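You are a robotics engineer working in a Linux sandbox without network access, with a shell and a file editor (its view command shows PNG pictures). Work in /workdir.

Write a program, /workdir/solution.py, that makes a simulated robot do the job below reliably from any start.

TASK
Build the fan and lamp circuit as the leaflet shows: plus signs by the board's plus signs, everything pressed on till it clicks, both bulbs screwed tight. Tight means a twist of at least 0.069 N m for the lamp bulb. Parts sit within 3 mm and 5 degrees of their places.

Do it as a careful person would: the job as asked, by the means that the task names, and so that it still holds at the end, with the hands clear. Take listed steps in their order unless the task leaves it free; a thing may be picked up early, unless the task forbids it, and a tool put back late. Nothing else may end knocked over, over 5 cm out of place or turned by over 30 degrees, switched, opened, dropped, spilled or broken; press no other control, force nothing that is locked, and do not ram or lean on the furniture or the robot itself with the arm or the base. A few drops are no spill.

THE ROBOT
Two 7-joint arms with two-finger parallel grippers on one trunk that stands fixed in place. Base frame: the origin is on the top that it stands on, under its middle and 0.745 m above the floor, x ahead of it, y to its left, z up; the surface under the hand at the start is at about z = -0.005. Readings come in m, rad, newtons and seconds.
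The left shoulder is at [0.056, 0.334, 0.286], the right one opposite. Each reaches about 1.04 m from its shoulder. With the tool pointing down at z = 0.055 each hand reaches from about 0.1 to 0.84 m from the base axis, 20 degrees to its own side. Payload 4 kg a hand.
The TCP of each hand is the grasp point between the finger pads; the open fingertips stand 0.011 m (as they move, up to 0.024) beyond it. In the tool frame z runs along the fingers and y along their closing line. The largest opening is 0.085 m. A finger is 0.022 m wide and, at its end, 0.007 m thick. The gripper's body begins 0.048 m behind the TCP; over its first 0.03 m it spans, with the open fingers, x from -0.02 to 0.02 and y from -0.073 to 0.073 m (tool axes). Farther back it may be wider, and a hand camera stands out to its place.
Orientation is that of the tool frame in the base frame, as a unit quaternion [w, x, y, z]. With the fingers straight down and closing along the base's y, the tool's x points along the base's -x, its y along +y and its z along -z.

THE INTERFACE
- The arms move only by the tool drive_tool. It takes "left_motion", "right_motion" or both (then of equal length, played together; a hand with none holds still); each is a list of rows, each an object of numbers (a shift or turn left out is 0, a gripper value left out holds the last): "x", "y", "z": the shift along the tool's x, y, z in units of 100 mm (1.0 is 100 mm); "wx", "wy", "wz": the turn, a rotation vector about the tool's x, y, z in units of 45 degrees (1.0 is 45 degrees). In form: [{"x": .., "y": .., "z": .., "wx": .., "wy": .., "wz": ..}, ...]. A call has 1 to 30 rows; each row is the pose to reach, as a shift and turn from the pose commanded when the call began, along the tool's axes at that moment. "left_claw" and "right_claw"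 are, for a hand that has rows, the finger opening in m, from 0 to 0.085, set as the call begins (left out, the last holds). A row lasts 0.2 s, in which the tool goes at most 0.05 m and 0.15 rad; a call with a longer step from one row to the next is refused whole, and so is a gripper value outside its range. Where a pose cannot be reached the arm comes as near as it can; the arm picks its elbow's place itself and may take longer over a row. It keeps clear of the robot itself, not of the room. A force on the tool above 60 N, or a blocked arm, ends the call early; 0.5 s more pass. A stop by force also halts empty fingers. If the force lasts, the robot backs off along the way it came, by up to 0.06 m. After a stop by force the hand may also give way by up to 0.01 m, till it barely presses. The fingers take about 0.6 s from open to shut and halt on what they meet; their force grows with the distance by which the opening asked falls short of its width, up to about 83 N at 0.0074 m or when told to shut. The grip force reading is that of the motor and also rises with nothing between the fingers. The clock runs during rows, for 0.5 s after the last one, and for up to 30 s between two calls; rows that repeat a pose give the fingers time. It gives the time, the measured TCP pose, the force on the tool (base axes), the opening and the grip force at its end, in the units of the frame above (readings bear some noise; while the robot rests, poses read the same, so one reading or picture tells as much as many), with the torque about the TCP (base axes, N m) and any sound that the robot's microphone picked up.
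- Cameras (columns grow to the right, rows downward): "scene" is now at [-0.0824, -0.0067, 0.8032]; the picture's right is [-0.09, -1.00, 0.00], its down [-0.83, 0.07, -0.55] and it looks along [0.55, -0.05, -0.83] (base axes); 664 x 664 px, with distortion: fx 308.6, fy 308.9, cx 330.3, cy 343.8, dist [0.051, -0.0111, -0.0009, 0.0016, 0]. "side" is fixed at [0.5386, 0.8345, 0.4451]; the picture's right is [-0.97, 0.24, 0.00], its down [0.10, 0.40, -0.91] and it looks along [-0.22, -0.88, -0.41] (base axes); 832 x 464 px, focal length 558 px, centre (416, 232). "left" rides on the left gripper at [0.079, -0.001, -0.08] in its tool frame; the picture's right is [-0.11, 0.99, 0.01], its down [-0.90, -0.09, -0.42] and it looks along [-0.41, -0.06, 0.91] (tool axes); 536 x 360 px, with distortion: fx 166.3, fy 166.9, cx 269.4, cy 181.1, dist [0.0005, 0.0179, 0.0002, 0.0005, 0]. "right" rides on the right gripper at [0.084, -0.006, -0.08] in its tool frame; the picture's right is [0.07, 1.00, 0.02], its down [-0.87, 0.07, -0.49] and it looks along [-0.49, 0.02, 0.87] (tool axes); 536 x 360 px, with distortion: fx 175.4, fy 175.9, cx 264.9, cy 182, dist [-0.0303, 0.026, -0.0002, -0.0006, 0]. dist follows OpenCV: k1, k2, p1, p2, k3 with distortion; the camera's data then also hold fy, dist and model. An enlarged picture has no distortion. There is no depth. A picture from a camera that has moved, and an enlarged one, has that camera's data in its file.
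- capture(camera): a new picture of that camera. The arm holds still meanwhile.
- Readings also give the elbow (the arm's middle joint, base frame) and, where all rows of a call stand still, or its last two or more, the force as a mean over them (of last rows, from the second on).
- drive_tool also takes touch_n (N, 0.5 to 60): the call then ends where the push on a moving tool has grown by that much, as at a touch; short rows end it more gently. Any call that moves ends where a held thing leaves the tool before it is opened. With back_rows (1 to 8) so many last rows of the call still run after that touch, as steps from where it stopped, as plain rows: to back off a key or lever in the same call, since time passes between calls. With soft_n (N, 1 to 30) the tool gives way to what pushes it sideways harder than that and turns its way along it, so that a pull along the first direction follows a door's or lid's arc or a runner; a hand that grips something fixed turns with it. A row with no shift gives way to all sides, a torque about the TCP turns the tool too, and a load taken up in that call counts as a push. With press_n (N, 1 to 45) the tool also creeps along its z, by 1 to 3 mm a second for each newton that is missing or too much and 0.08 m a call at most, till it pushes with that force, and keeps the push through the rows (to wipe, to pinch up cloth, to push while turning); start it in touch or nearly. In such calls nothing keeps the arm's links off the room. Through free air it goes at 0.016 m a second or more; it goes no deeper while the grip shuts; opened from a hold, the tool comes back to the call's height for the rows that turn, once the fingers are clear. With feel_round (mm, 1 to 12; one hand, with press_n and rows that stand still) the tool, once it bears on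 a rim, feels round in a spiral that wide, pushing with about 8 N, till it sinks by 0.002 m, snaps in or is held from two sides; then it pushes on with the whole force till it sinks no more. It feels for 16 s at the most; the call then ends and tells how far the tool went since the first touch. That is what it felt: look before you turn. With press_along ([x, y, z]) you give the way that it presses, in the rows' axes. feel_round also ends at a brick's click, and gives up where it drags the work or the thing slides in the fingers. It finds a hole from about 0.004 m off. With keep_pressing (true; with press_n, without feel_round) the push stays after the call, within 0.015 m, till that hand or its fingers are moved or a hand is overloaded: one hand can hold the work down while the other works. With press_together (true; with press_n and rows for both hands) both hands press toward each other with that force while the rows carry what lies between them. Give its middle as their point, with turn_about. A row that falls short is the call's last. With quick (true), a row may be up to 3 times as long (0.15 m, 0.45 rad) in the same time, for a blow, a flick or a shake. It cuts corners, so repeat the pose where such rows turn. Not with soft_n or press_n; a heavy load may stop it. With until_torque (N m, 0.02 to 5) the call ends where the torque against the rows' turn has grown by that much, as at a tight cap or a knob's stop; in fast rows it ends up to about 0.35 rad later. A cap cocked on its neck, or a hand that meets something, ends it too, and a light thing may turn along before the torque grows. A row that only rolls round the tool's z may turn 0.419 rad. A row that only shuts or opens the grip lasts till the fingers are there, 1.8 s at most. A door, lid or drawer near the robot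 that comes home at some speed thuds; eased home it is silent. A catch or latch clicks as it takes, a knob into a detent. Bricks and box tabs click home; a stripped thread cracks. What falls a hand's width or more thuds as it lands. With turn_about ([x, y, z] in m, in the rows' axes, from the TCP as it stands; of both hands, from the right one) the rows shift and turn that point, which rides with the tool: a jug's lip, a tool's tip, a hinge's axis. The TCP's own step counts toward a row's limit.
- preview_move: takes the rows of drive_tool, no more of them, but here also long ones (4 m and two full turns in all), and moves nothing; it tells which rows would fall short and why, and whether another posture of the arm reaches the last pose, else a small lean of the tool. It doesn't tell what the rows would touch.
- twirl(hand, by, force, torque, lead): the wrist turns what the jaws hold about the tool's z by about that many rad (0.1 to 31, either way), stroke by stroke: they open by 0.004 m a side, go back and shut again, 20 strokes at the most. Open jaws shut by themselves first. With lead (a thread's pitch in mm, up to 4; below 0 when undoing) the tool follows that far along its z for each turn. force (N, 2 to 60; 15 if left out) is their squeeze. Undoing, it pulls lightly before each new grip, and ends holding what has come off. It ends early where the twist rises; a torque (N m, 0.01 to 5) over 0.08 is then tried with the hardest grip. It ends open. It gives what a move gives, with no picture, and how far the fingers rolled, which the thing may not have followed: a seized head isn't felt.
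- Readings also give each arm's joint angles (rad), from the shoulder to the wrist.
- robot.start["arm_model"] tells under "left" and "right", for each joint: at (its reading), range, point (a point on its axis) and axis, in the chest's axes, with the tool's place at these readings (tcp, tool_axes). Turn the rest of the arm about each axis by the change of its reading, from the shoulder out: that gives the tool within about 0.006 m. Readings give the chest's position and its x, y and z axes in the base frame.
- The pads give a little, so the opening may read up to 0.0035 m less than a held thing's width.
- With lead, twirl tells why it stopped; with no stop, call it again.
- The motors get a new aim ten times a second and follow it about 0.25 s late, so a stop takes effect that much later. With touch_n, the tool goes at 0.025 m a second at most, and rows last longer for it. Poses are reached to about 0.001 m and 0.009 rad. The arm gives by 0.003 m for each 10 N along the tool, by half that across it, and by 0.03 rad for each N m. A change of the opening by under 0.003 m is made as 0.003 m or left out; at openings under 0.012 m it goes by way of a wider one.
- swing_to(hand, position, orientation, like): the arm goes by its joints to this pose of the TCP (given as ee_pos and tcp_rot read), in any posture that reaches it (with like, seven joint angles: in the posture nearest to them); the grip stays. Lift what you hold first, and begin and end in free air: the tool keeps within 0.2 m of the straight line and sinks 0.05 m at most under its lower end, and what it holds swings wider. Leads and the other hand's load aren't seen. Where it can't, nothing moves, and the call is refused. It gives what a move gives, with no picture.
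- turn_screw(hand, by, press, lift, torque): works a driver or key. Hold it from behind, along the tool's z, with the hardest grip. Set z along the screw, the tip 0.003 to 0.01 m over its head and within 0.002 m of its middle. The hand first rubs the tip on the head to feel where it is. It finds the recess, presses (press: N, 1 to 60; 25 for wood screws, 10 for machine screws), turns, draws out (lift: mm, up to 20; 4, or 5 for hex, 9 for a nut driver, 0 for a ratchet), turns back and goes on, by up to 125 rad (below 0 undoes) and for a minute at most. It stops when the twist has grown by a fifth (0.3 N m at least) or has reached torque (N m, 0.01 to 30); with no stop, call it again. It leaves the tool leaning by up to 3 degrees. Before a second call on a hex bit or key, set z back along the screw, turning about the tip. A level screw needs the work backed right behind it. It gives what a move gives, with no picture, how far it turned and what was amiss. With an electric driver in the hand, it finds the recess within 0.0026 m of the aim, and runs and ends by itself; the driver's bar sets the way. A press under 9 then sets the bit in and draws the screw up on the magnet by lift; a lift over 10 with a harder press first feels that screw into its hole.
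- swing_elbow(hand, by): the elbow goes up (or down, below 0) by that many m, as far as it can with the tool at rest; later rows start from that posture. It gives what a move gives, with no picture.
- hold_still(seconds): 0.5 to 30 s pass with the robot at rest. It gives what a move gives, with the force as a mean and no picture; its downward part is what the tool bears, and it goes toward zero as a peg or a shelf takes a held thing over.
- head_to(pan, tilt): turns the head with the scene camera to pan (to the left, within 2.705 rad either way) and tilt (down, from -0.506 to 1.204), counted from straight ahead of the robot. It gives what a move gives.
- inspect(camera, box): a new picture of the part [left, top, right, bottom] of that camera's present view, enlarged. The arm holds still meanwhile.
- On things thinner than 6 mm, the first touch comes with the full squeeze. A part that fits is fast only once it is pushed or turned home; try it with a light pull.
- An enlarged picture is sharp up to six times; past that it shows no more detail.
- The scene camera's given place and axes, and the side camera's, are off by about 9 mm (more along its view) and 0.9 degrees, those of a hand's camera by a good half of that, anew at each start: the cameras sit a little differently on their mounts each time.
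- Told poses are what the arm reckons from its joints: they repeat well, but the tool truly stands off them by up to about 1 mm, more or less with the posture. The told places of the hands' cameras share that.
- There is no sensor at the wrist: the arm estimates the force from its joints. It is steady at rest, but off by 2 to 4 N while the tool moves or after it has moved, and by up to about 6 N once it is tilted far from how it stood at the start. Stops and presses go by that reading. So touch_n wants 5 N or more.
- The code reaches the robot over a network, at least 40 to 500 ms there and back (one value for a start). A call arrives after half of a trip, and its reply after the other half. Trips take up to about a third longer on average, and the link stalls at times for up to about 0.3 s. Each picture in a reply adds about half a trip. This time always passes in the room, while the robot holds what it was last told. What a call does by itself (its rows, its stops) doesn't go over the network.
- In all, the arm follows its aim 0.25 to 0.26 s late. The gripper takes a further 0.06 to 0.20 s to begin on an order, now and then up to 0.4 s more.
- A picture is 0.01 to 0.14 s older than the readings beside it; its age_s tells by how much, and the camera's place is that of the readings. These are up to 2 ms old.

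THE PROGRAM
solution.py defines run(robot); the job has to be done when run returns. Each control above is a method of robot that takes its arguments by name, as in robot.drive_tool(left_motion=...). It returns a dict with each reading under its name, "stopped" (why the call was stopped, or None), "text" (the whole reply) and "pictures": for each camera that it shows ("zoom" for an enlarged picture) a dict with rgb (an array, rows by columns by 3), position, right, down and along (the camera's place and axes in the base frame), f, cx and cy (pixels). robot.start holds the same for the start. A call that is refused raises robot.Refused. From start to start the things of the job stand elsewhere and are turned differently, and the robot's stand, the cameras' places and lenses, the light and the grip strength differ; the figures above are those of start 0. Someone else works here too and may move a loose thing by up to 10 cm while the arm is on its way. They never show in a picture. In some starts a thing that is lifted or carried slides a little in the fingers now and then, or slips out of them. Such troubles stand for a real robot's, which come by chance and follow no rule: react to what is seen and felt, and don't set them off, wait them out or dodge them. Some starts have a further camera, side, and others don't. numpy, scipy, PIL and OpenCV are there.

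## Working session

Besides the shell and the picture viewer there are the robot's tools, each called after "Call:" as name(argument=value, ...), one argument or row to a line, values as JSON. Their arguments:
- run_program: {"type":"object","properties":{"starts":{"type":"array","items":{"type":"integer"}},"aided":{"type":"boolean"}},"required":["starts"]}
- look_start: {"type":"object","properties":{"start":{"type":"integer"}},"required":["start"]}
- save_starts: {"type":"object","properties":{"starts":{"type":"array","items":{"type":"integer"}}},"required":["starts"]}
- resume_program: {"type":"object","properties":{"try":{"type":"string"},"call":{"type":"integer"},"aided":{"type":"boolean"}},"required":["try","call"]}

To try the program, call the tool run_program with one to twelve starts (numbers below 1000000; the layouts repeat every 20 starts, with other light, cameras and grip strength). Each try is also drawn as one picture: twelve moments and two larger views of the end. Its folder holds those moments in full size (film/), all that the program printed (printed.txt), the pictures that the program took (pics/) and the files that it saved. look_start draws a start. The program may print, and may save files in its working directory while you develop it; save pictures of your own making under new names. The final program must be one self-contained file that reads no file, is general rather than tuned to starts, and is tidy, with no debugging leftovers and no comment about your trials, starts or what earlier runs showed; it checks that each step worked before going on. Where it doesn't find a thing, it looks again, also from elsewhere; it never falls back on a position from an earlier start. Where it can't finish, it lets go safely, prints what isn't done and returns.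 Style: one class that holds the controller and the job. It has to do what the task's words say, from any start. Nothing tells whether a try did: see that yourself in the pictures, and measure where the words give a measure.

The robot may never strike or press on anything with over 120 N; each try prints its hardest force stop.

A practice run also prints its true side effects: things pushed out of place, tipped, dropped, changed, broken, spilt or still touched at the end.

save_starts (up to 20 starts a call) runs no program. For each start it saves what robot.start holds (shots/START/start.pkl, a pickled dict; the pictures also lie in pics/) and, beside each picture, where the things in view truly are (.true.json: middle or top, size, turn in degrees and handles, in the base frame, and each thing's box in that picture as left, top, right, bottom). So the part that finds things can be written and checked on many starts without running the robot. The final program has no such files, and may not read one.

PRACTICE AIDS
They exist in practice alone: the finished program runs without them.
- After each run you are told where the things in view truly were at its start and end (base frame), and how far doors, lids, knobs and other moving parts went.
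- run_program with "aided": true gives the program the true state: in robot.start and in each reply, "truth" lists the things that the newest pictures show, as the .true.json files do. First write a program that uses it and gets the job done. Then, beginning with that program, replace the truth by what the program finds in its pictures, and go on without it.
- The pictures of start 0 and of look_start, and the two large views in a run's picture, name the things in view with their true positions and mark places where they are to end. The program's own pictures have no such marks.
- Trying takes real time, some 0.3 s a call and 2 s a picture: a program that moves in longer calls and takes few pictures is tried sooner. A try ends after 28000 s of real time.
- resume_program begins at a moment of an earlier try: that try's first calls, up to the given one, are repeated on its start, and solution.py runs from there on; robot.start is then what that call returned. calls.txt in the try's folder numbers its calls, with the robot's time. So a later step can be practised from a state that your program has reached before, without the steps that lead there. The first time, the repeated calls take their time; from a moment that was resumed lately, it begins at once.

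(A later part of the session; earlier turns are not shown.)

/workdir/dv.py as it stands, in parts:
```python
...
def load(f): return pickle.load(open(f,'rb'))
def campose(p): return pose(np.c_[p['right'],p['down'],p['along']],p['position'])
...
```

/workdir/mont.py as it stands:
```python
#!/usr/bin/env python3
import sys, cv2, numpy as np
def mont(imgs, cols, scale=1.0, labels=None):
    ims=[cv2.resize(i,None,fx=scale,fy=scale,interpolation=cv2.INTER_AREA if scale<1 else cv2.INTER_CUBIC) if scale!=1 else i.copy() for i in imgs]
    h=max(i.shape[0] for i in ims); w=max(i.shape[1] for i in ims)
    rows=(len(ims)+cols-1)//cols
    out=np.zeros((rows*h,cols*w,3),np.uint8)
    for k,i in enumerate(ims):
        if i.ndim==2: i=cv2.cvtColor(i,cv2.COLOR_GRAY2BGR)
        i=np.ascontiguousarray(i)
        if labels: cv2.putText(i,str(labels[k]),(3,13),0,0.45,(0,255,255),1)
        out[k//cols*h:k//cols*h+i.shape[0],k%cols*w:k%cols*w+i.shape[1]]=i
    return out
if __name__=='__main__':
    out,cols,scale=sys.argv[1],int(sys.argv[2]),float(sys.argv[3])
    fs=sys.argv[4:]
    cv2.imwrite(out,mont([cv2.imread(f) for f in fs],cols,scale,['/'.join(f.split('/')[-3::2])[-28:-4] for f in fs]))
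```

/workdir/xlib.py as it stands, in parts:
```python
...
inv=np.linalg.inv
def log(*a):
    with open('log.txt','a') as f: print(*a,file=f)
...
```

View /workdir/tmp/a.png

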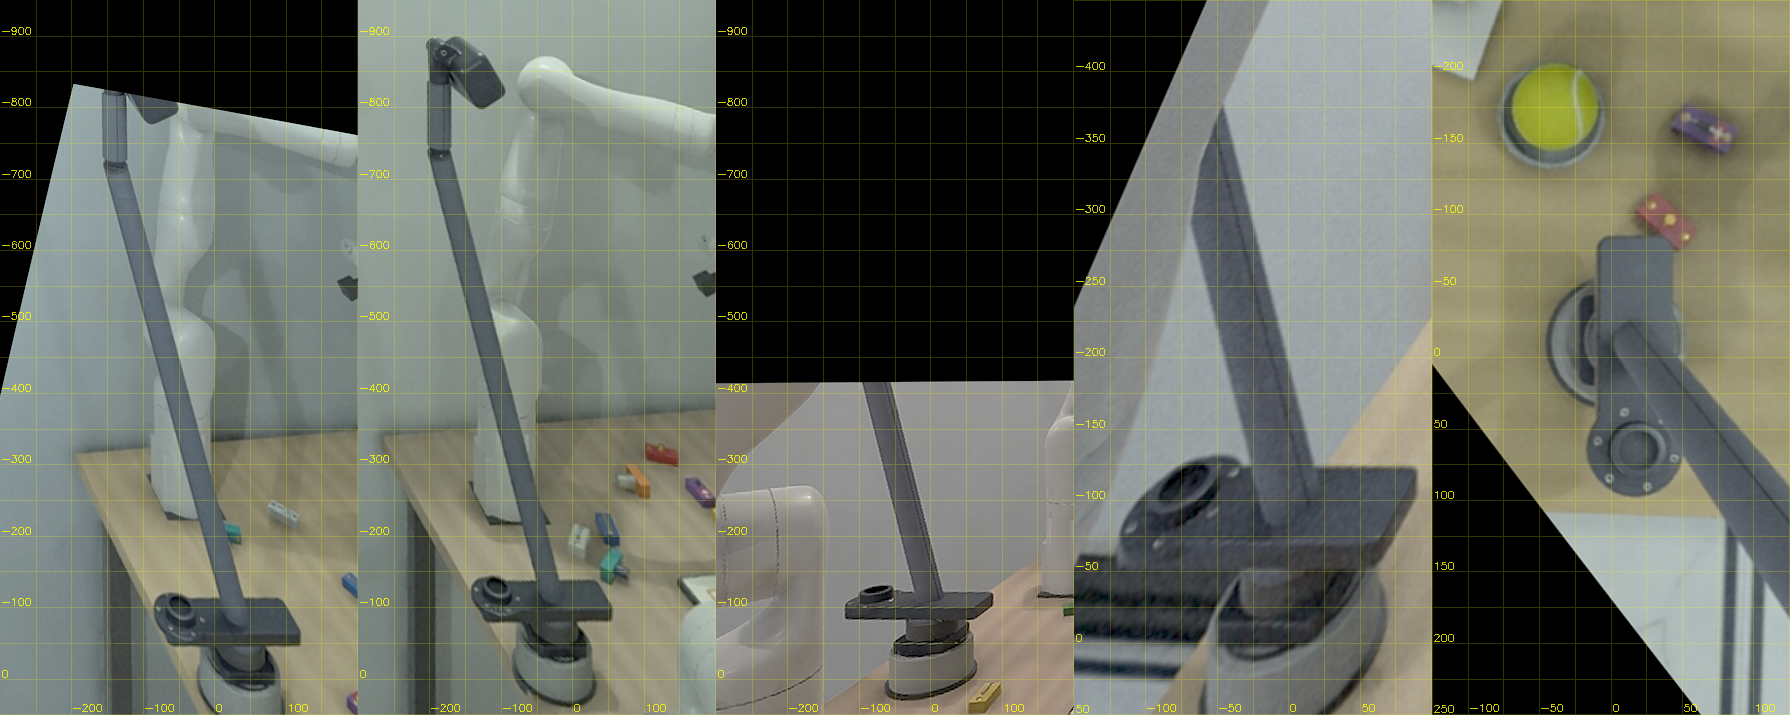

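```bash
cd /workdir; df -h . | tail -1; mkdir -p src; cat > src/a_geometry.py <<'EOF'
"""Builds the fan and lamp circuit with two arms, guided by the hand cameras.

The board's printed pattern gives the scale of the kit and calibrates both cameras. Parts are
found by colour and measured by fitting their shapes. A part that lies on its side, or that no
single grasp can take to its place, is first set down upright on a free spot and gripped anew.
"""
import heapq
from functools import lru_cache
from itertools import product
from types import SimpleNamespace as Record

import cv2
import numpy as np
from numpy.linalg import inv, norm
from scipy import ndimage
from scipy.optimize import least_squares
from scipy.spatial.transform import Rotation

MM = 0.001
DEG = np.pi / 180
HANDS = ("left", "right")
OTHER = {"left": "right", "right": "left"}
X, Y, Z = np.eye(3)
DOWN = np.diag([-1.0, 1.0, -1.0, 1.0])


# ---------------------------------------------------------------- poses


def pose_of(rotation, position):
    pose = np.eye(4)
    pose[:3, :3], pose[:3, 3] = rotation, position
    return pose


def shift(vector):
    return pose_of(np.eye(3), vector)


def turn(vector):
    return pose_of(cv2.Rodrigues(np.array(vector, float))[0], 0.0)


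def nudge(step):
    """The pose made of a shift (first three numbers) and a rotation vector (last three)."""
    return shift(step[:3]) @ turn(step[3:6])


def rotation_vector(pose):
    return Rotation.from_matrix(pose[:3, :3]).as_rotvec()


def apply(pose, points):
    return np.asarray(points) @ pose[:3, :3].T + pose[:3, 3]


def unit(vectors):
    return vectors / np.maximum(norm(vectors, axis=-1, keepdims=True), 1e-12)


def heading(vector):
    return np.arctan2(vector[1], vector[0])


def box_gap(points, pose, half):
    """Signed distance from a box, given by the pose of its middle and its half sizes."""
    beyond = np.abs((points - pose[:3, 3]) @ pose[:3, :3]) - half
    return norm(np.maximum(beyond, 0), axis=-1) + np.minimum(beyond.max(-1), 0)


def rod(start, end, radius, count):
    """Balls (x, y, z, radius) in a row."""
    return np.c_[np.linspace(start, end, count), np.full(count, radius)]


def ball_gap(points, balls):
    """Distance from the nearest of some balls."""
    flat = points.reshape(-1, 3)
    square = (flat**2).sum(1)[:, None] + (balls[:, :3] ** 2).sum(1) - 2 * flat @ balls[:, :3].T
    return (np.sqrt(np.maximum(square, 0)) - balls[:, 3]).min(1).reshape(points.shape[:-1])


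# ---------------------------------------------------------------- the robot's shape

MAST = np.vstack([
    [[0, 0, 0.02, 0.066], [-0.11, 0, 0.82, 0.1]],
    rod([-0.09, -0.013, 0.098], [0.066, -0.013, 0.098], 0.023, 7),
    rod([-0.09, 0.013, 0.098], [0.066, 0.013, 0.098], 0.023, 7),
    rod([0, 0, 0.1], [-0.14, 0, 0.72], 0.032, 16),
])
UPPER_ARM = (np.linspace(0.17, 1, 6), [0.06, 0.06, 0.06, 0.06, 0.06, 0.072])
FOREARM = (np.linspace(0.2, 1, 5), [0.058, 0.052, 0.048, 0.05, 0.06])
WRIST = (np.array([0.2, 0.36]), [0.048, 0.044])
ARM_RADII = np.r_[UPPER_ARM[1], FOREARM[1], WRIST[1]]


def make_arm(model, chest):
    """The arm's joints and tool in the base frame, with all readings at zero."""
    motion, points, axes = shift(chest), [], []
    for point, axis, angle in zip(np.array(model["point"]), unit(np.array(model["axis"])), model["at"]):
        points.append(apply(motion, point))
        axes.append(np.round(motion[:3, :3] @ axis))
        motion = motion @ shift(point) @ turn(-angle * axis) @ shift(-point)
    tool = motion @ pose_of(np.transpose(model["tool_axes"]), model["tcp"])
    tool[:3, :3] = np.round(tool[:3, :3])
    shoulder = np.r_[points[0][:2], points[1][2]]
    return Record(
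        points=np.array(points), axes=np.array(axes), tool=tool, limits=np.array(model["range"]),
        shoulder=shoulder, lengths=np.diff([points[1][2], points[3][2], points[5][2], tool[2, 3]]),
        column=np.vstack([rod(shoulder * [1, 1, 0.05], shoulder * [1, 1, 0.8], 0.052, 7),
                          np.r_[shoulder, 0.072]]))


def forward(arm, angles):
    """Joint places, joint axes and tool poses for rows of joint angles."""
    angles = np.atleast_2d(angles)
    frame = np.tile(np.eye(3), (len(angles), 1, 1))
    place = np.tile(arm.points[0], (len(angles), 1))
    places, axes = [], []
    links = np.diff(np.vstack([arm.points, arm.tool[:3, 3]]), axis=0)
    for axis, link, angle in zip(arm.axes, links, angles.T[:, :, None, None]):
        places.append(place)
        axes.append(frame @ axis)
        skew = np.array([[0, -axis[2], axis[1]], [axis[2], 0, -axis[0]], [-axis[1], axis[0], 0]])
        frame = frame @ (np.eye(3) + np.sin(angle) * skew + (1 - np.cos(angle)) * (skew @ skew))
        place = place + frame @ link
    tools = np.tile(np.eye(4), (len(angles), 1, 1))
    tools[:, :3, :3], tools[:, :3, 3] = frame @ arm.tool[:3, :3], place
    return np.stack(places, 1), np.stack(axes, 1), tools


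def converge(arm, angles, tool, rounds=3):
    """Moves each row of joint angles the shortest way to a tool pose; also gives what is missed."""
    angles = np.atleast_2d(angles)
    for remaining in range(rounds, -1, -1):
        places, axes, tools = forward(arm, angles)
        twist = Rotation.from_matrix(tool[:3, :3] @ tools[:, :3, :3].transpose(0, 2, 1)).as_rotvec()
        error = np.c_[tool[:3, 3] - tools[:, :3, 3], 0.3 * twist]
        if remaining:
            rates = np.concatenate([np.cross(axes, tools[:, None, :3, 3] - places), 0.3 * axes], 2)
            gram = rates.transpose(0, 2, 1) @ rates + 2e-5 * np.eye(6)
            angles = angles + (rates @ np.linalg.solve(gram, error[..., None]))[..., 0]
    return angles, norm(error, axis=1)


def ball_joint_angles(frames):
    """Both sets of z-y-z angles that give some rotations."""
    first = np.arctan2(frames[:, 1, 2], frames[:, 0, 2])
    middle = np.arccos(np.clip(frames[:, 2, 2], -1, 1))
    last = np.arctan2(frames[:, 2, 1], -frames[:, 2, 0])
    return np.c_[first, middle, last], np.c_[first + np.pi, -middle, last + np.pi]


def elbow_bend(arm, tools):
    """The elbow angle that tool poses call for."""
    upper, fore, hand = arm.lengths
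    span = norm(tools[..., :3, 3] - hand * tools[..., :3, 2] - arm.shoulder, axis=-1)
    return np.arccos(np.clip((span**2 - upper**2 - fore**2) / (2 * upper * fore), -1, 1))


def in_reach(arm, tools):
    bend = elbow_bend(arm, tools)
    return (bend > 0.42) & (bend < arm.limits[3, 1] - 0.035)


def limit_room(arm, angles):
    return np.minimum(angles - arm.limits[:, 0], arm.limits[:, 1] - angles)


def postures(arm, tool):
    """Joint angles that reach a tool pose, with the elbow at places round its circle."""
    if not in_reach(arm, tool):
        return np.zeros((0, 7))
    upper, fore, hand = arm.lengths
    bend = elbow_bend(arm, tool)
    reach = tool[:3, 3] - hand * tool[:3, 2] - arm.shoulder
    along = unit(reach)
    across = unit(np.cross(along, Z))
    swivel = np.arange(-105, 106, 15)[:, None] * DEG
    lift = np.arctan2(fore * np.sin(bend), upper + fore * np.cos(bend))
    outward = np.cos(swivel) * np.cross(across, along) + np.sin(swivel) * across
    bone = np.cos(lift) * along + np.sin(lift) * outward
    hinge = np.cross(outward, along)
    elbow = np.stack([np.cross(hinge, bone), hinge, bone], 2)
    wrist = (elbow @ turn(bend * Y)[:3, :3]).transpose(0, 2, 1) @ tool[:3, :3] @ arm.tool[:3, :3].T
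    angles = np.vstack([np.c_[first, np.full(len(swivel), bend), last]
                        for first in ball_joint_angles(elbow) for last in ball_joint_angles(wrist)])
    angles = (angles * arm.axes.sum(1) + np.pi) % (2 * np.pi) - np.pi
    angles, missed = converge(arm, angles, tool, 2)
    return angles[(missed < MM) & (limit_room(arm, angles).min(1) > 0.03)]


def arm_points(places, tools):
    """The middles of the balls (radii: ARM_RADII) that stand for an arm."""
    joints = [places[:, 1], places[:, 3], places[:, 5], tools[:, :3, 3]]
    return np.concatenate([start[:, None] + link[0][:, None] * (end - start)[:, None] for start, end, link
                           in zip(joints, joints[1:], (UPPER_ARM, FOREARM, WRIST))], 1)


def fingertip(opening):
    """How far the fingertips stand beyond the TCP."""
    return np.sqrt((57.15 * MM) ** 2 - (opening / 2 - 5.2 * MM) ** 2) - 32.7 * MM


def gripper_balls(opening, camera):
    """Balls that stand for the fingers, the gripper's body and its cameras, in the tool frame."""
    tip, half = fingertip(opening) / MM, opening / 2 / MM
    side = [[x, half + 3.5, tip - 3.5, 4] for x in (-7.5, 0, 7.5)]
    side += [[x, half + 6.5, tip - back, 7.5] for x in (-5, 5) for back in (12, 22, 32)]
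    side += [[x, half + out, tip - back, 10] for x in (-6, 6) for out, back in ((8, 44), (23, 50))]
    side += [[x, half / 2 + 10, tip - 68, 13] for x in (-9, 9)]
    side += [[0, half / 2 + 43, tip - 73, 15], [0, 61, tip - 97, 15], [0, 20, -72, 24],
             [-42, 10, -94, 18], [52, 26, -150, 27]]
    middle = [[0, 0, -118, 42], [0, 0, -155, 42], [-42, 0, -110, 22], [52, 0, -116, 15], [55, 0, -150, 24],
              [*(camera / MM - 20 * Z), 24]]
    return np.vstack([side, np.multiply(side, [1, -1, 1, 1]), middle]) * MM
EOF
cat > src/b_board.py <<'EOF'


# ---------------------------------------------------------------- pictures


def project(view, points):
    """Pixels of base-frame points in an enlarged picture; far outside it for points behind it."""
    local = (points - view.pose[:3, 3]) @ view.pose[:3, :3]
    depth = local[..., 2:]
    return np.where(depth > MM, local[..., :2] / np.maximum(depth, MM) * view.f + view.centre, -1e4)


def rays(view, pixels):
    flat = (np.asarray(pixels) - view.centre) / view.f
    return np.concatenate([flat, np.ones_like(flat[..., :1])], -1) @ view.pose[:3, :3].T


def on_level(view, pixels, height):
    """Where the rays through pixels meet a level plane."""
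    way = rays(view, pixels)
    return view.pose[:3, 3] + way * ((height - view.pose[2, 3]) / np.minimum(way[..., 2:], -1e-3))


def in_picture(view, pixels, border=1):
    return ((pixels >= border) & (pixels <= np.array(view.rgb.shape[1::-1]) - 1 - border)).all(-1)


def sample(image, pixels, outside=None):
    """Image values at pixels (rows by columns by 2)."""
    border = {"borderMode": cv2.BORDER_REPLICATE} if outside is None else {"borderValue": outside}
    method = cv2.INTER_NEAREST if image.dtype == np.uint8 else cv2.INTER_LINEAR
    return cv2.remap(image, np.ascontiguousarray(pixels, np.float32), None, method, **border)


def log_colours(view):
    return np.log(view.rgb.astype(np.float32) + 4)


def level_grid(low, high, height, cell):
    """Points of a level plane; rows run along x and columns along y."""
    x, y = np.meshgrid(np.arange(low[0], high[0], cell), np.arange(low[1], high[1], cell), indexing="ij")
    return np.stack([x, y, np.full_like(x, height)], -1)


def paint_hull(image, view, points, value=1):
    """Fills the outline of a convex body, as far as it lies before the camera."""
    depth = (points - view.pose[:3, 3]) @ view.pose[:3, 2] - 0.01
    if (depth <= 0).all():
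        return
    if (depth <= 0).any():
        front, back = points[depth > 0], points[depth <= 0]
        share = depth[depth > 0, None] / (depth[depth > 0, None] - depth[depth <= 0])
        cuts = front[:, None] + share[..., None] * (back - front[:, None])
        points = np.vstack([front, cuts.reshape(-1, 3)])
    hull = cv2.convexHull(np.round(project(view, points) * 8).astype(np.int32))
    cv2.fillConvexPoly(image, hull, value, shift=3)


def paint_balls(image, view, balls):
    angles = np.arange(10)[:, None] * np.pi / 5
    toward = unit(balls[:, :3] - view.pose[:3, 3])
    across = unit(np.cross(toward, [0.3, 0.5, 0.8]))
    for ball, first, second in zip(balls, across, np.cross(toward, across)):
        paint_hull(image, view, ball[:3] + 1.12 * ball[3] * (np.cos(angles) * first + np.sin(angles) * second))


def peaks(profiles):
    """Where each row has its maximum, to a fraction of a step, and how high that is."""
    rows = np.arange(len(profiles))
    at = np.clip(profiles.argmax(1), 1, profiles.shape[1] - 2)
    before, top, after = (profiles[rows, at + step] for step in (-1, 0, 1))
    inner = (top >= before) & (top >= after)
    return at + inner * (after - before) / np.maximum(4 * top - 2 * (before + after), 1e-9), top * inner


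# ---------------------------------------------------------------- the board
# Millimetres of a kit at scale 1, as in the leaflet's view from above: x right, y away.

BOARD_HALF = np.array([147.0, 101.0])
BOARD_THICKNESS = 10.0
STUD_SPACING, STUD_HEIGHT = 32.0, 7.0
POWER, RED, GREEN, MOTOR, BUZZER, RAIL, PAIR = -110.0, -45.0, 8.0, 66.0, 119.0, 75.0, 29.0
SLOTS = {
    "middle bridge": (-16.0, RAIL, 0), "corner bridge": (92.0, RAIL, 0), "near bridge": (38.0, -RAIL, 0),
    "fuse": (-77.0, RAIL, 0), "diode": (-77.0, -RAIL, 0),
    "left resistor": (RED, -PAIR, 90), "right resistor": (GREEN, -PAIR, 90),
    "buzzer": (BUZZER, PAIR, 90), "capacitor": (BUZZER, -PAIR, 90),
    "left lamp": (RED, PAIR, 90), "right lamp": (GREEN, PAIR, 90),
    "motor": (MOTOR, 0.0, 90), "power pack": (POWER, 0.0, 90),
}
TRACKS = [((POWER, y), (BUZZER, y)) for y in (-RAIL, RAIL)]
TRACKS += [((x, -RAIL), (x, RAIL)) for x in (POWER, RED, GREEN, MOTOR, BUZZER)]
TRACK_WIDTH, OUTLINE_WIDTH, OUTLINE_HALF = 3.0, 0.6, (23.5, 9.5)


def slot_frame(name, scale=1.0):
    """A slot's pose on the board; its x runs along the studs, toward the plus sign if it has one."""
    x, y, angle = SLOTS[name]
    return shift([x * scale, y * scale, 0]) @ turn(angle * DEG * Z)


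@lru_cache(None)
def board_marks():
    """Points on the copper tracks and slot outlines, their normals and the lines' widths."""
    lines = [(np.r_[start, 0], np.r_[end, 0], TRACK_WIDTH) for start, end in TRACKS]
    corners = np.array([[1, 1, 0], [-1, 1, 0], [-1, -1, 0], [1, -1, 0], [1, 1, 0]]) * [*OUTLINE_HALF, 0]
    for name in SLOTS:
        outline = apply(slot_frame(name), corners)
        lines += [(start, end, OUTLINE_WIDTH) for start, end in zip(outline, outline[1:])]
    marks = []
    for start, end, width in lines:
        along = unit(end - start)
        for point in np.linspace(start + 3 * along, end - 3 * along, int(norm(end - start) / 3)):
            in_slot = any((np.abs(apply(inv(slot_frame(name)), point)) < [26, 5, 1]).all() for name in SLOTS)
            tracks = sum(norm(point[:2] - np.clip(point[:2], *track)) < 5 for track in TRACKS)
            if (tracks == 1 and not in_slot) if width == TRACK_WIDTH else tracks == 0:
                marks.append(np.r_[point, np.cross(Z, along), width])
    marks = np.array(marks)
    return marks[:, :3], marks[:, 3:6], marks[:, 6]


def board_corners(board, margin=0.0):
    signs = np.array([[1, 1], [-1, 1], [-1, -1], [1, -1]])
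    return apply(board.pose, np.c_[signs * (BOARD_HALF * board.scale + margin), np.zeros(4)])


def spot_board(view):
    """The best match for the board's frame and tracks in a picture, and its quality."""
    cell = 3 * MM
    grid = level_grid((-0.05, -0.75), (0.75, 0.75), 5 * MM, cell)
    pixels = project(view, grid)
    seen = (sample(view.hidden, pixels, 1) == 0).astype(np.float32)
    blue = sample(cv2.GaussianBlur(log_colours(view)[..., 2], (0, 0), 0.7), pixels)
    lines = np.minimum(cv2.morphologyEx(blue, cv2.MORPH_BLACKHAT, np.ones((5, 5))), 0.3) * seen
    lines = cv2.GaussianBlur(lines, (0, 0), 1)
    points, _, widths = board_marks()
    best = (0.0, None)
    for angle, scale in product(np.arange(-45, 46, 2) * DEG, np.arange(0.9, 1.12, 0.035) * MM):
        board = Record(pose=turn((angle - np.pi / 2) * Z), scale=scale)
        corners = board_corners(board)[:, 1::-1] / cell
        middle = np.ceil(corners.max(0)).astype(int) + 2
        pattern = np.zeros(2 * middle[::-1] + 1, np.float32)
        cv2.polylines(pattern, [np.round(corners + middle).astype(np.int32)], True, 1.0)
        tracks = apply(board.pose, points[widths == TRACK_WIDTH] * scale)[:, :2] / cell + middle[::-1]
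        pattern[tuple(np.round(tracks).astype(int).T)] = 1
        match = cv2.matchTemplate(lines, cv2.GaussianBlur(pattern, (0, 0), 1), cv2.TM_CCOEFF_NORMED)
        _, quality, _, at = cv2.minMaxLoc(match)
        if quality > best[0]:
            board.pose[:3, 3] = grid[at[1] + middle[1], at[0] + middle[0]]
            best = (quality, board)
    return best


def find_marks(view, board, reach, outlines):
    """Pixels at which the board's lines are seen within reach of where they are expected."""
    points, normals, widths = board_marks()
    darkness = -log_colours(view)[..., 2]
    step = 0.2
    found, pixels = [], []
    for width in (TRACK_WIDTH, OUTLINE_WIDTH)[:1 + outlines]:
        chosen = np.flatnonzero(widths == width)
        flank = int((width / 2 + 1.2) / step)
        half = int(reach / MM / step) + flank
        across = points[chosen, None] + normals[chosen, None] * step * np.arange(-half, half + 1)[:, None]
        along = np.cross(normals[chosen], Z)[:, None]
        strips = [project(view, apply(board.pose, (across + side * along) * board.scale)) for side in (-1, 0, 1)]
        profile = np.mean([sample(darkness, strip) for strip in strips], 0)
        core = ndimage.gaussian_filter1d(profile, max(width / 3, 0.3) / step)
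        rim = ndimage.gaussian_filter1d(profile, 0.3 / step)
        before, after = rim[:, :-2 * flank], rim[:, 2 * flank:]
        at, height = peaks(core[:, flank:-flank] - (before + after) / 2)
        lopsided = np.abs(before - after)[np.arange(len(at)), np.round(at).astype(int)]
        good = (height > (0.08 if width == TRACK_WIDTH else 0.025)) & (lopsided < 0.7 * height)
        good &= ~sample(view.hidden, strips[1], 1).any(1)
        seen = points[chosen] + normals[chosen] * step * (at + flank - half)[:, None]
        found.append(chosen[good])
        pixels.append(project(view, apply(board.pose, seen[good] * board.scale)))
    return np.concatenate(found), np.vstack(pixels)


def fit_board(view, board, reaches, free=(0, 1, 2, 3, 4, 5)):
    """The board's pose as one picture shows it, and the marks that bear it out; else None."""
    points, normals, _ = board_marks()
    pose, axes = board.pose, np.eye(6)[list(free)]
    for reach in reaches:
        found, pixels = find_marks(view, Record(pose=pose, scale=board.scale), reach, reach < 3 * MM)
        if len(found) < 15:
            continue
        way = rays(view, pixels)

        def misses(step):
            back = inv(pose @ nudge(step @ axes))
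            eye, local = apply(back, view.pose[:3, 3]), way @ back[:3, :3].T
            hits = eye - local * eye[2] / local[:, 2:]
            return np.r_[((hits - points[found] * board.scale) * normals[found]).sum(1) / MM, 5 * step]

        fit = least_squares(misses, np.zeros(len(axes)), loss="cauchy", f_scale=reach / MM / 8, x_scale=0.01)
        pose = pose @ nudge(fit.x @ axes)
        found = found[np.abs(fit.fun[:len(found)]) < 0.35]
    if np.abs(normals[found]).sum(0)[:2].min() < 10:
        return None
    return Record(pose=pose, points=points[found])


def calibrate(sightings, board, mounts):
    """The board's pose and scale and the cameras' mounts that best explain views of the board."""
    def unpack(step):
        pose = board.pose @ shift(step[:3]) @ turn(step[3] * Z)
        moved = {hand: mounts[hand] @ nudge(part) for hand, part in zip(HANDS, step[5:].reshape(2, 6))}
        return Record(pose=pose, scale=board.scale * (1 + step[4])), moved

    def misses(step):
        guess, moved = unpack(step)
        rows = [step[5:] / np.tile(np.repeat([6 * MM, 0.7 * DEG], 3), 2)]
        for seen in sightings:
            camera = seen.tool @ moved[seen.hand]
            way = seen.rays @ camera[:3, :3].T
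            offset = apply(guess.pose, seen.points * guess.scale) - camera[:3, 3]
            across = (np.eye(3) - way[:, :, None] * way[:, None]).reshape(-1, 3)
            miss = (offset - way * (offset * way).sum(1, keepdims=True)).ravel()
            # The tool stands a little off its told place, differently in each view.
            weight, play = 1 / (0.04 * MM * np.sqrt(len(way))), 1 / (0.4 * MM)
            slack = np.linalg.solve(across.T @ across + (play / weight) ** 2 * np.eye(3), across.T @ miss)
            rows += [(miss - across @ slack) * weight, slack * play]
        return np.concatenate(rows)

    return unpack(least_squares(misses, np.zeros(17), x_scale=0.01).x)
EOF
cat > lib.py <<'EOF'
import glob as _g
for _f in sorted(_g.glob('/workdir/src/[a-y]_*.py')): exec(compile(open(_f).read(),_f,'exec'))
import dv, pickle, json, glob, time
from mont import mont
def as_view(p,**k):
    rgb=p['rgb']
    if 'dist' in p:
        K=np.array([[p['f'],0,p['cx']],[0,p['fy'],p['cy']],[0,0,1]]);K2=K.copy();K2[1,1]=p['f']
        rgb=cv2.undistort(rgb,K,np.array(p['dist'],float),None,K2)
    return Record(rgb=rgb,pose=dv.campose(p),f=p['f'],centre=np.array([p['cx'],p['cy']]),hidden=np.zeros(rgb.shape[:2],np.uint8),**k)
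def truth(s):
    T={}
    for ss in (s%20,s%20+20):
        for f in glob.glob(f'/workdir/shots/{ss}/pics/*.true.json'):
            for t in json.load(open(f))['things']:
                if not any(u['name']==t['name'] and norm(np.subtract(u['centre'],t['centre']))<0.015 for u in T.values()): T[len(T)]=t
    return list(T.values())
EOF
python3 - <<'EOF'
from lib import *
st=dv.load('shots/0/start.pkl')
for h in HANDS:
    arm=make_arm(st['arm_model'][h],st['chest position'])
    T=forward(arm,st[h+'_joint angles'])[2][0];t=time.time();Q=postures(arm,T);print(T[:3,3],len(Q),time.time()-t,np.abs(Q-st[h+'_joint angles']).max(1).min())
d='runs/005_start0/'
P=[dv.load(d+n+'.pkl') for n in [f'board{i}' for i in range(5)]+[f'boardz{i}' for i in range(6)]]
V=[as_view(p,tool=p['tcp']) for p in P]
t=time.time();q,board=spot_board(V[0]);print(q,board.pose[:3,3],board.scale,time.time()-t,len(board_marks()[0]))
S=[]
pts,nrm,wid=board_marks()
res=[]
for v in V:
    t=time.time();f=fit_board(v,board,[12*MM,6*MM,2.5*MM,1.2*MM]);print(f.pose[:3,3],rotation_vector(inv(board.pose)@f.pose)/DEG,len(f.points),round(time.time()-t,2))
    S.append(Record(hand='left',tool=v.tool,points=f.points[::5],rays=unit(apply(inv(v.pose)@f.pose,f.points[::5]*board.scale))))
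    b=Record(pose=f.pose,scale=board.scale);fo,px=find_marks(v,b,1.5*MM,True)
    back=inv(f.pose);eye=apply(back,v.pose[:3,3]);l=rays(v,px)@back[:3,:3].T;hit=(eye-l*eye[2]/l[:,2:])/board.scale
    res+=[(wid[i],int(abs(nrm[i][1])>.5),round(pts[i][int(abs(nrm[i][1])>.5)],1),h[int(abs(nrm[i][1])>.5)]) for i,h in zip(fo,hit)]
m={h:inv(V[0].tool)@V[0].pose for h in HANDS}
b,m2=calibrate(S,board,m);print(b.pose[:3,3],b.scale,(m2['left'][:3,3]-m['left'][:3,3])/MM,rotation_vector(inv(m['left'])@m2['left'])/DEG)
import collections
D=collections.defaultdict(list)
for r in res:D[r[:3]].append(r[3])
print('; '.join(f"{'T' if k[0]>1 else 'o'}{'xy'[k[1]]} {k[2]}: {np.median(v):.2f}" for k,v in sorted(D.items())))
for s in (1,5,11,15,17,38):
    st=dv.load(f'shots/{s}/start.pkl')
    print(s,[(round(q,2),b.pose[:2,3].round(3)) for q,b in [spot_board(as_view(st['pictures'][c])) for c in ('left','right','scene')]])
EOF
```

```text
/dev/vda        252G  1.7G   80G   3% /
[0.4624 0.2857 0.3295] 47 0.0020873546600341797 0.11891360381343086
[ 0.4191 -0.188   0.3327] 46 0.0013663768768310547 0.15674934260282658
1.0 [ 0.196 -0.429  0.005] 0.0009350000000000001 0.767427921295166 582Traceback (most recent call last):
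  File "<stdin>", line 14, in <module>
AttributeError: 'NoneType' object has no attribute 'pose'
```

```bash
cd /workdir; python3 - <<'EOF'
import re
s=open('src/b_board.py').read()
s=s.replace("""        match = cv2.matchTemplate(lines, cv2.GaussianBlur(pattern, (0, 0), 1), cv2.TM_CCOEFF_NORMED)
        _, quality, _, at = cv2.minMaxLoc(match)
        if quality > best[0]:
            board.pose[:3, 3] = grid[at[1] + middle[1], at[0] + middle[0]]
""","""        pattern = cv2.GaussianBlur(pattern, (0, 0), 1)
        pattern = (pattern - pattern.mean()) / pattern.std() / pattern.size
        spread = cv2.blur(lines**2, pattern.shape[::-1]) - cv2.blur(lines, pattern.shape[::-1]) ** 2
        _, quality, _, at = cv2.minMaxLoc(cv2.filter2D(lines, -1, pattern) / np.sqrt(spread + 5e-4))
        if quality > best[0]:
            board.pose[:3, 3] = grid[at[1], at[0]]
""")
open('src/b_board.py','w').write(s)
EOF
cat > t1.py <<'EOF'
from lib import *
d='runs/005_start0/'
P=[dv.load(d+n+'.pkl') for n in [f'board{i}' for i in range(5)]+[f'boardz{i}' for i in range(6)]]
V=[as_view(p,tool=p['tcp']) for p in P]
t=time.time();q,board=spot_board(V[0]);print(q,board.pose[:3,3],board.scale,time.time()-t,len(board_marks()[0]))
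S=[]
pts,nrm,wid=board_marks()
res=[]
for v in V:
    t=time.time();f=fit_board(v,board,[12*MM,6*MM,2.5*MM,1.2*MM]);print(f.pose[:3,3],rotation_vector(inv(board.pose)@f.pose)/DEG,len(f.points),round(time.time()-t,2))
    S.append(Record(hand='left',tool=v.tool,points=f.points[::5],rays=unit(apply(inv(v.pose)@f.pose,f.points[::5]*board.scale))))
    b=Record(pose=f.pose,scale=board.scale);fo,px=find_marks(v,b,1.5*MM,True)
    back=inv(f.pose);eye=apply(back,v.pose[:3,3]);l=rays(v,px)@back[:3,:3].T;hit=(eye-l*eye[2]/l[:,2:])/board.scale
    res+=[(wid[i],int(abs(nrm[i][1])>.5),round(pts[i][int(abs(nrm[i][1])>.5)],1),h[int(abs(nrm[i][1])>.5)]) for i,h in zip(fo,hit)]
m={h:inv(V[0].tool)@V[0].pose for h in HANDS}
b,m2=calibrate(S,board,m);print(b.pose[:3,3],b.scale,(m2['left'][:3,3]-m['left'][:3,3])/MM,rotation_vector(inv(m['left'])@m2['left'])/DEG)
pickle.dump((b,m2['left']),open('tmp/cal5.pkl','wb'))
import collections
D=collections.defaultdict(list)
for r in res:D[r[:3]].append(r[3])
print('; '.join(f"{'T' if k[0]>1 else 'o'}{'xy'[k[1]]} {k[2]}: {np.median(v):.2f}" for k,v in sorted(D.items())))
EOF
python3 t1.py; python3 - <<'EOF'
from lib import *
for s in (1,5,11,15,17,38):
    st=dv.load(f'shots/{s}/start.pkl')
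    print(s,[(round(q,2),b.pose[:2,3].round(3)) for q,b in [spot_board(as_view(st['pictures'][c])) for c in ('left','right','scene')]])
EOF
```

```text
0.4736085534095764 [ 0.328 -0.03   0.005] 0.0009350000000000001 1.9366843700408936 582
[ 0.3272 -0.0303  0.0053] [-0.0682 -0.0602 -0.5939] 485 0.04
[ 0.3281 -0.0274  0.0051] [-0.24    0.2597 -0.5802] 427 0.03
[ 0.331  -0.026   0.0051] [-0.1663  0.622  -0.5869] 401 0.04
[ 0.3332 -0.027   0.0054] [ 0.0695  0.5297 -0.5509] 435 0.04
[ 0.3346 -0.0294  0.0052] [ 0.3815  0.3956 -0.5663] 502 0.03
[ 0.3258 -0.0304  0.0001] [ 1.0411 -2.5827 -0.079 ] 131 0.04
[ 0.3273 -0.0303  0.0048] [-0.0888  0.8451 -0.6338] 147 0.04
[ 0.3279 -0.0304  0.0062] [ 0.0011 -0.4096 -0.5609] 160 0.03
[ 0.3275 -0.0297  0.0047] [-0.0635 -0.811  -0.6376] 108 0.03
[ 0.3275 -0.0304  0.0043] [ 0.7058  0.7419 -0.3609] 157 0.03
[ 0.3273 -0.0304  0.0062] [-0.0817 -0.3999 -0.6514] 140 0.03
[ 0.3309 -0.0302  0.0097] 0.0009169478221417609 [-2.9601 -0.7423 -0.1235] [-0.1992  0.2177  0.1254]
ox -119.5: -119.59; ox -100.5: -100.49; ox -54.5: -54.54; ox -53.5: -53.20; ox -39.5: -39.75; ox -35.5: -35.49; ox -1.5: -1.45; ox 7.5: 7.09; ox 14.5: 14.39; ox 17.5: 17.85; ox 56.5: 56.03; ox 61.5: 61.35; ox 68.5: 67.95; ox 75.5: 75.23; ox 109.5: 109.38; ox 115.5: 114.66; ox 128.5: 128.58; oy -84.5: -84.58; oy -65.5: -65.44; oy -52.5: -52.02; oy -23.5: -23.32; oy -5.5: -5.17; oy 5.5: 5.32; oy 23.5: 23.47; oy 52.5: 52.10; oy 65.5: 65.49; oy 84.5: 84.57; Tx -110.0: -110.01; Tx -45.0: -44.89; Tx 8.0: 8.33; Tx 66.0: 65.75; Tx 119.0: 118.98; Ty -75.0: -75.03; Ty 75.0: 74.95
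1 [(0.34, array([ 0.343, -0.138])), (0.47, array([ 0.334, -0.129])), (0.56, array([ 0.352, -0.147]))]
5 [(0.61, array([ 0.37 , -0.168])), (0.55, array([ 0.364, -0.171])), (0.54, array([ 0.379, -0.141]))]
11 [(0.3, array([ 0.331, -0.051])), (0.38, array([ 0.34 , -0.375])), (0.52, array([ 0.322, -0.369]))]
15 [(0.53, array([0.331, 0.105])), (0.38, array([0.322, 0.093])), (0.57, array([0.319, 0.111]))]
17 [(0.34, array([ 0.745, -0.084])), (0.37, array([ 0.283, -0.378])), (0.53, array([ 0.295, -0.393]))]
38 [(0.35, array([0.349, 0.039])), (0.4, array([0.361, 0.021])), (0.36, array([0.304, 0.066]))]
```

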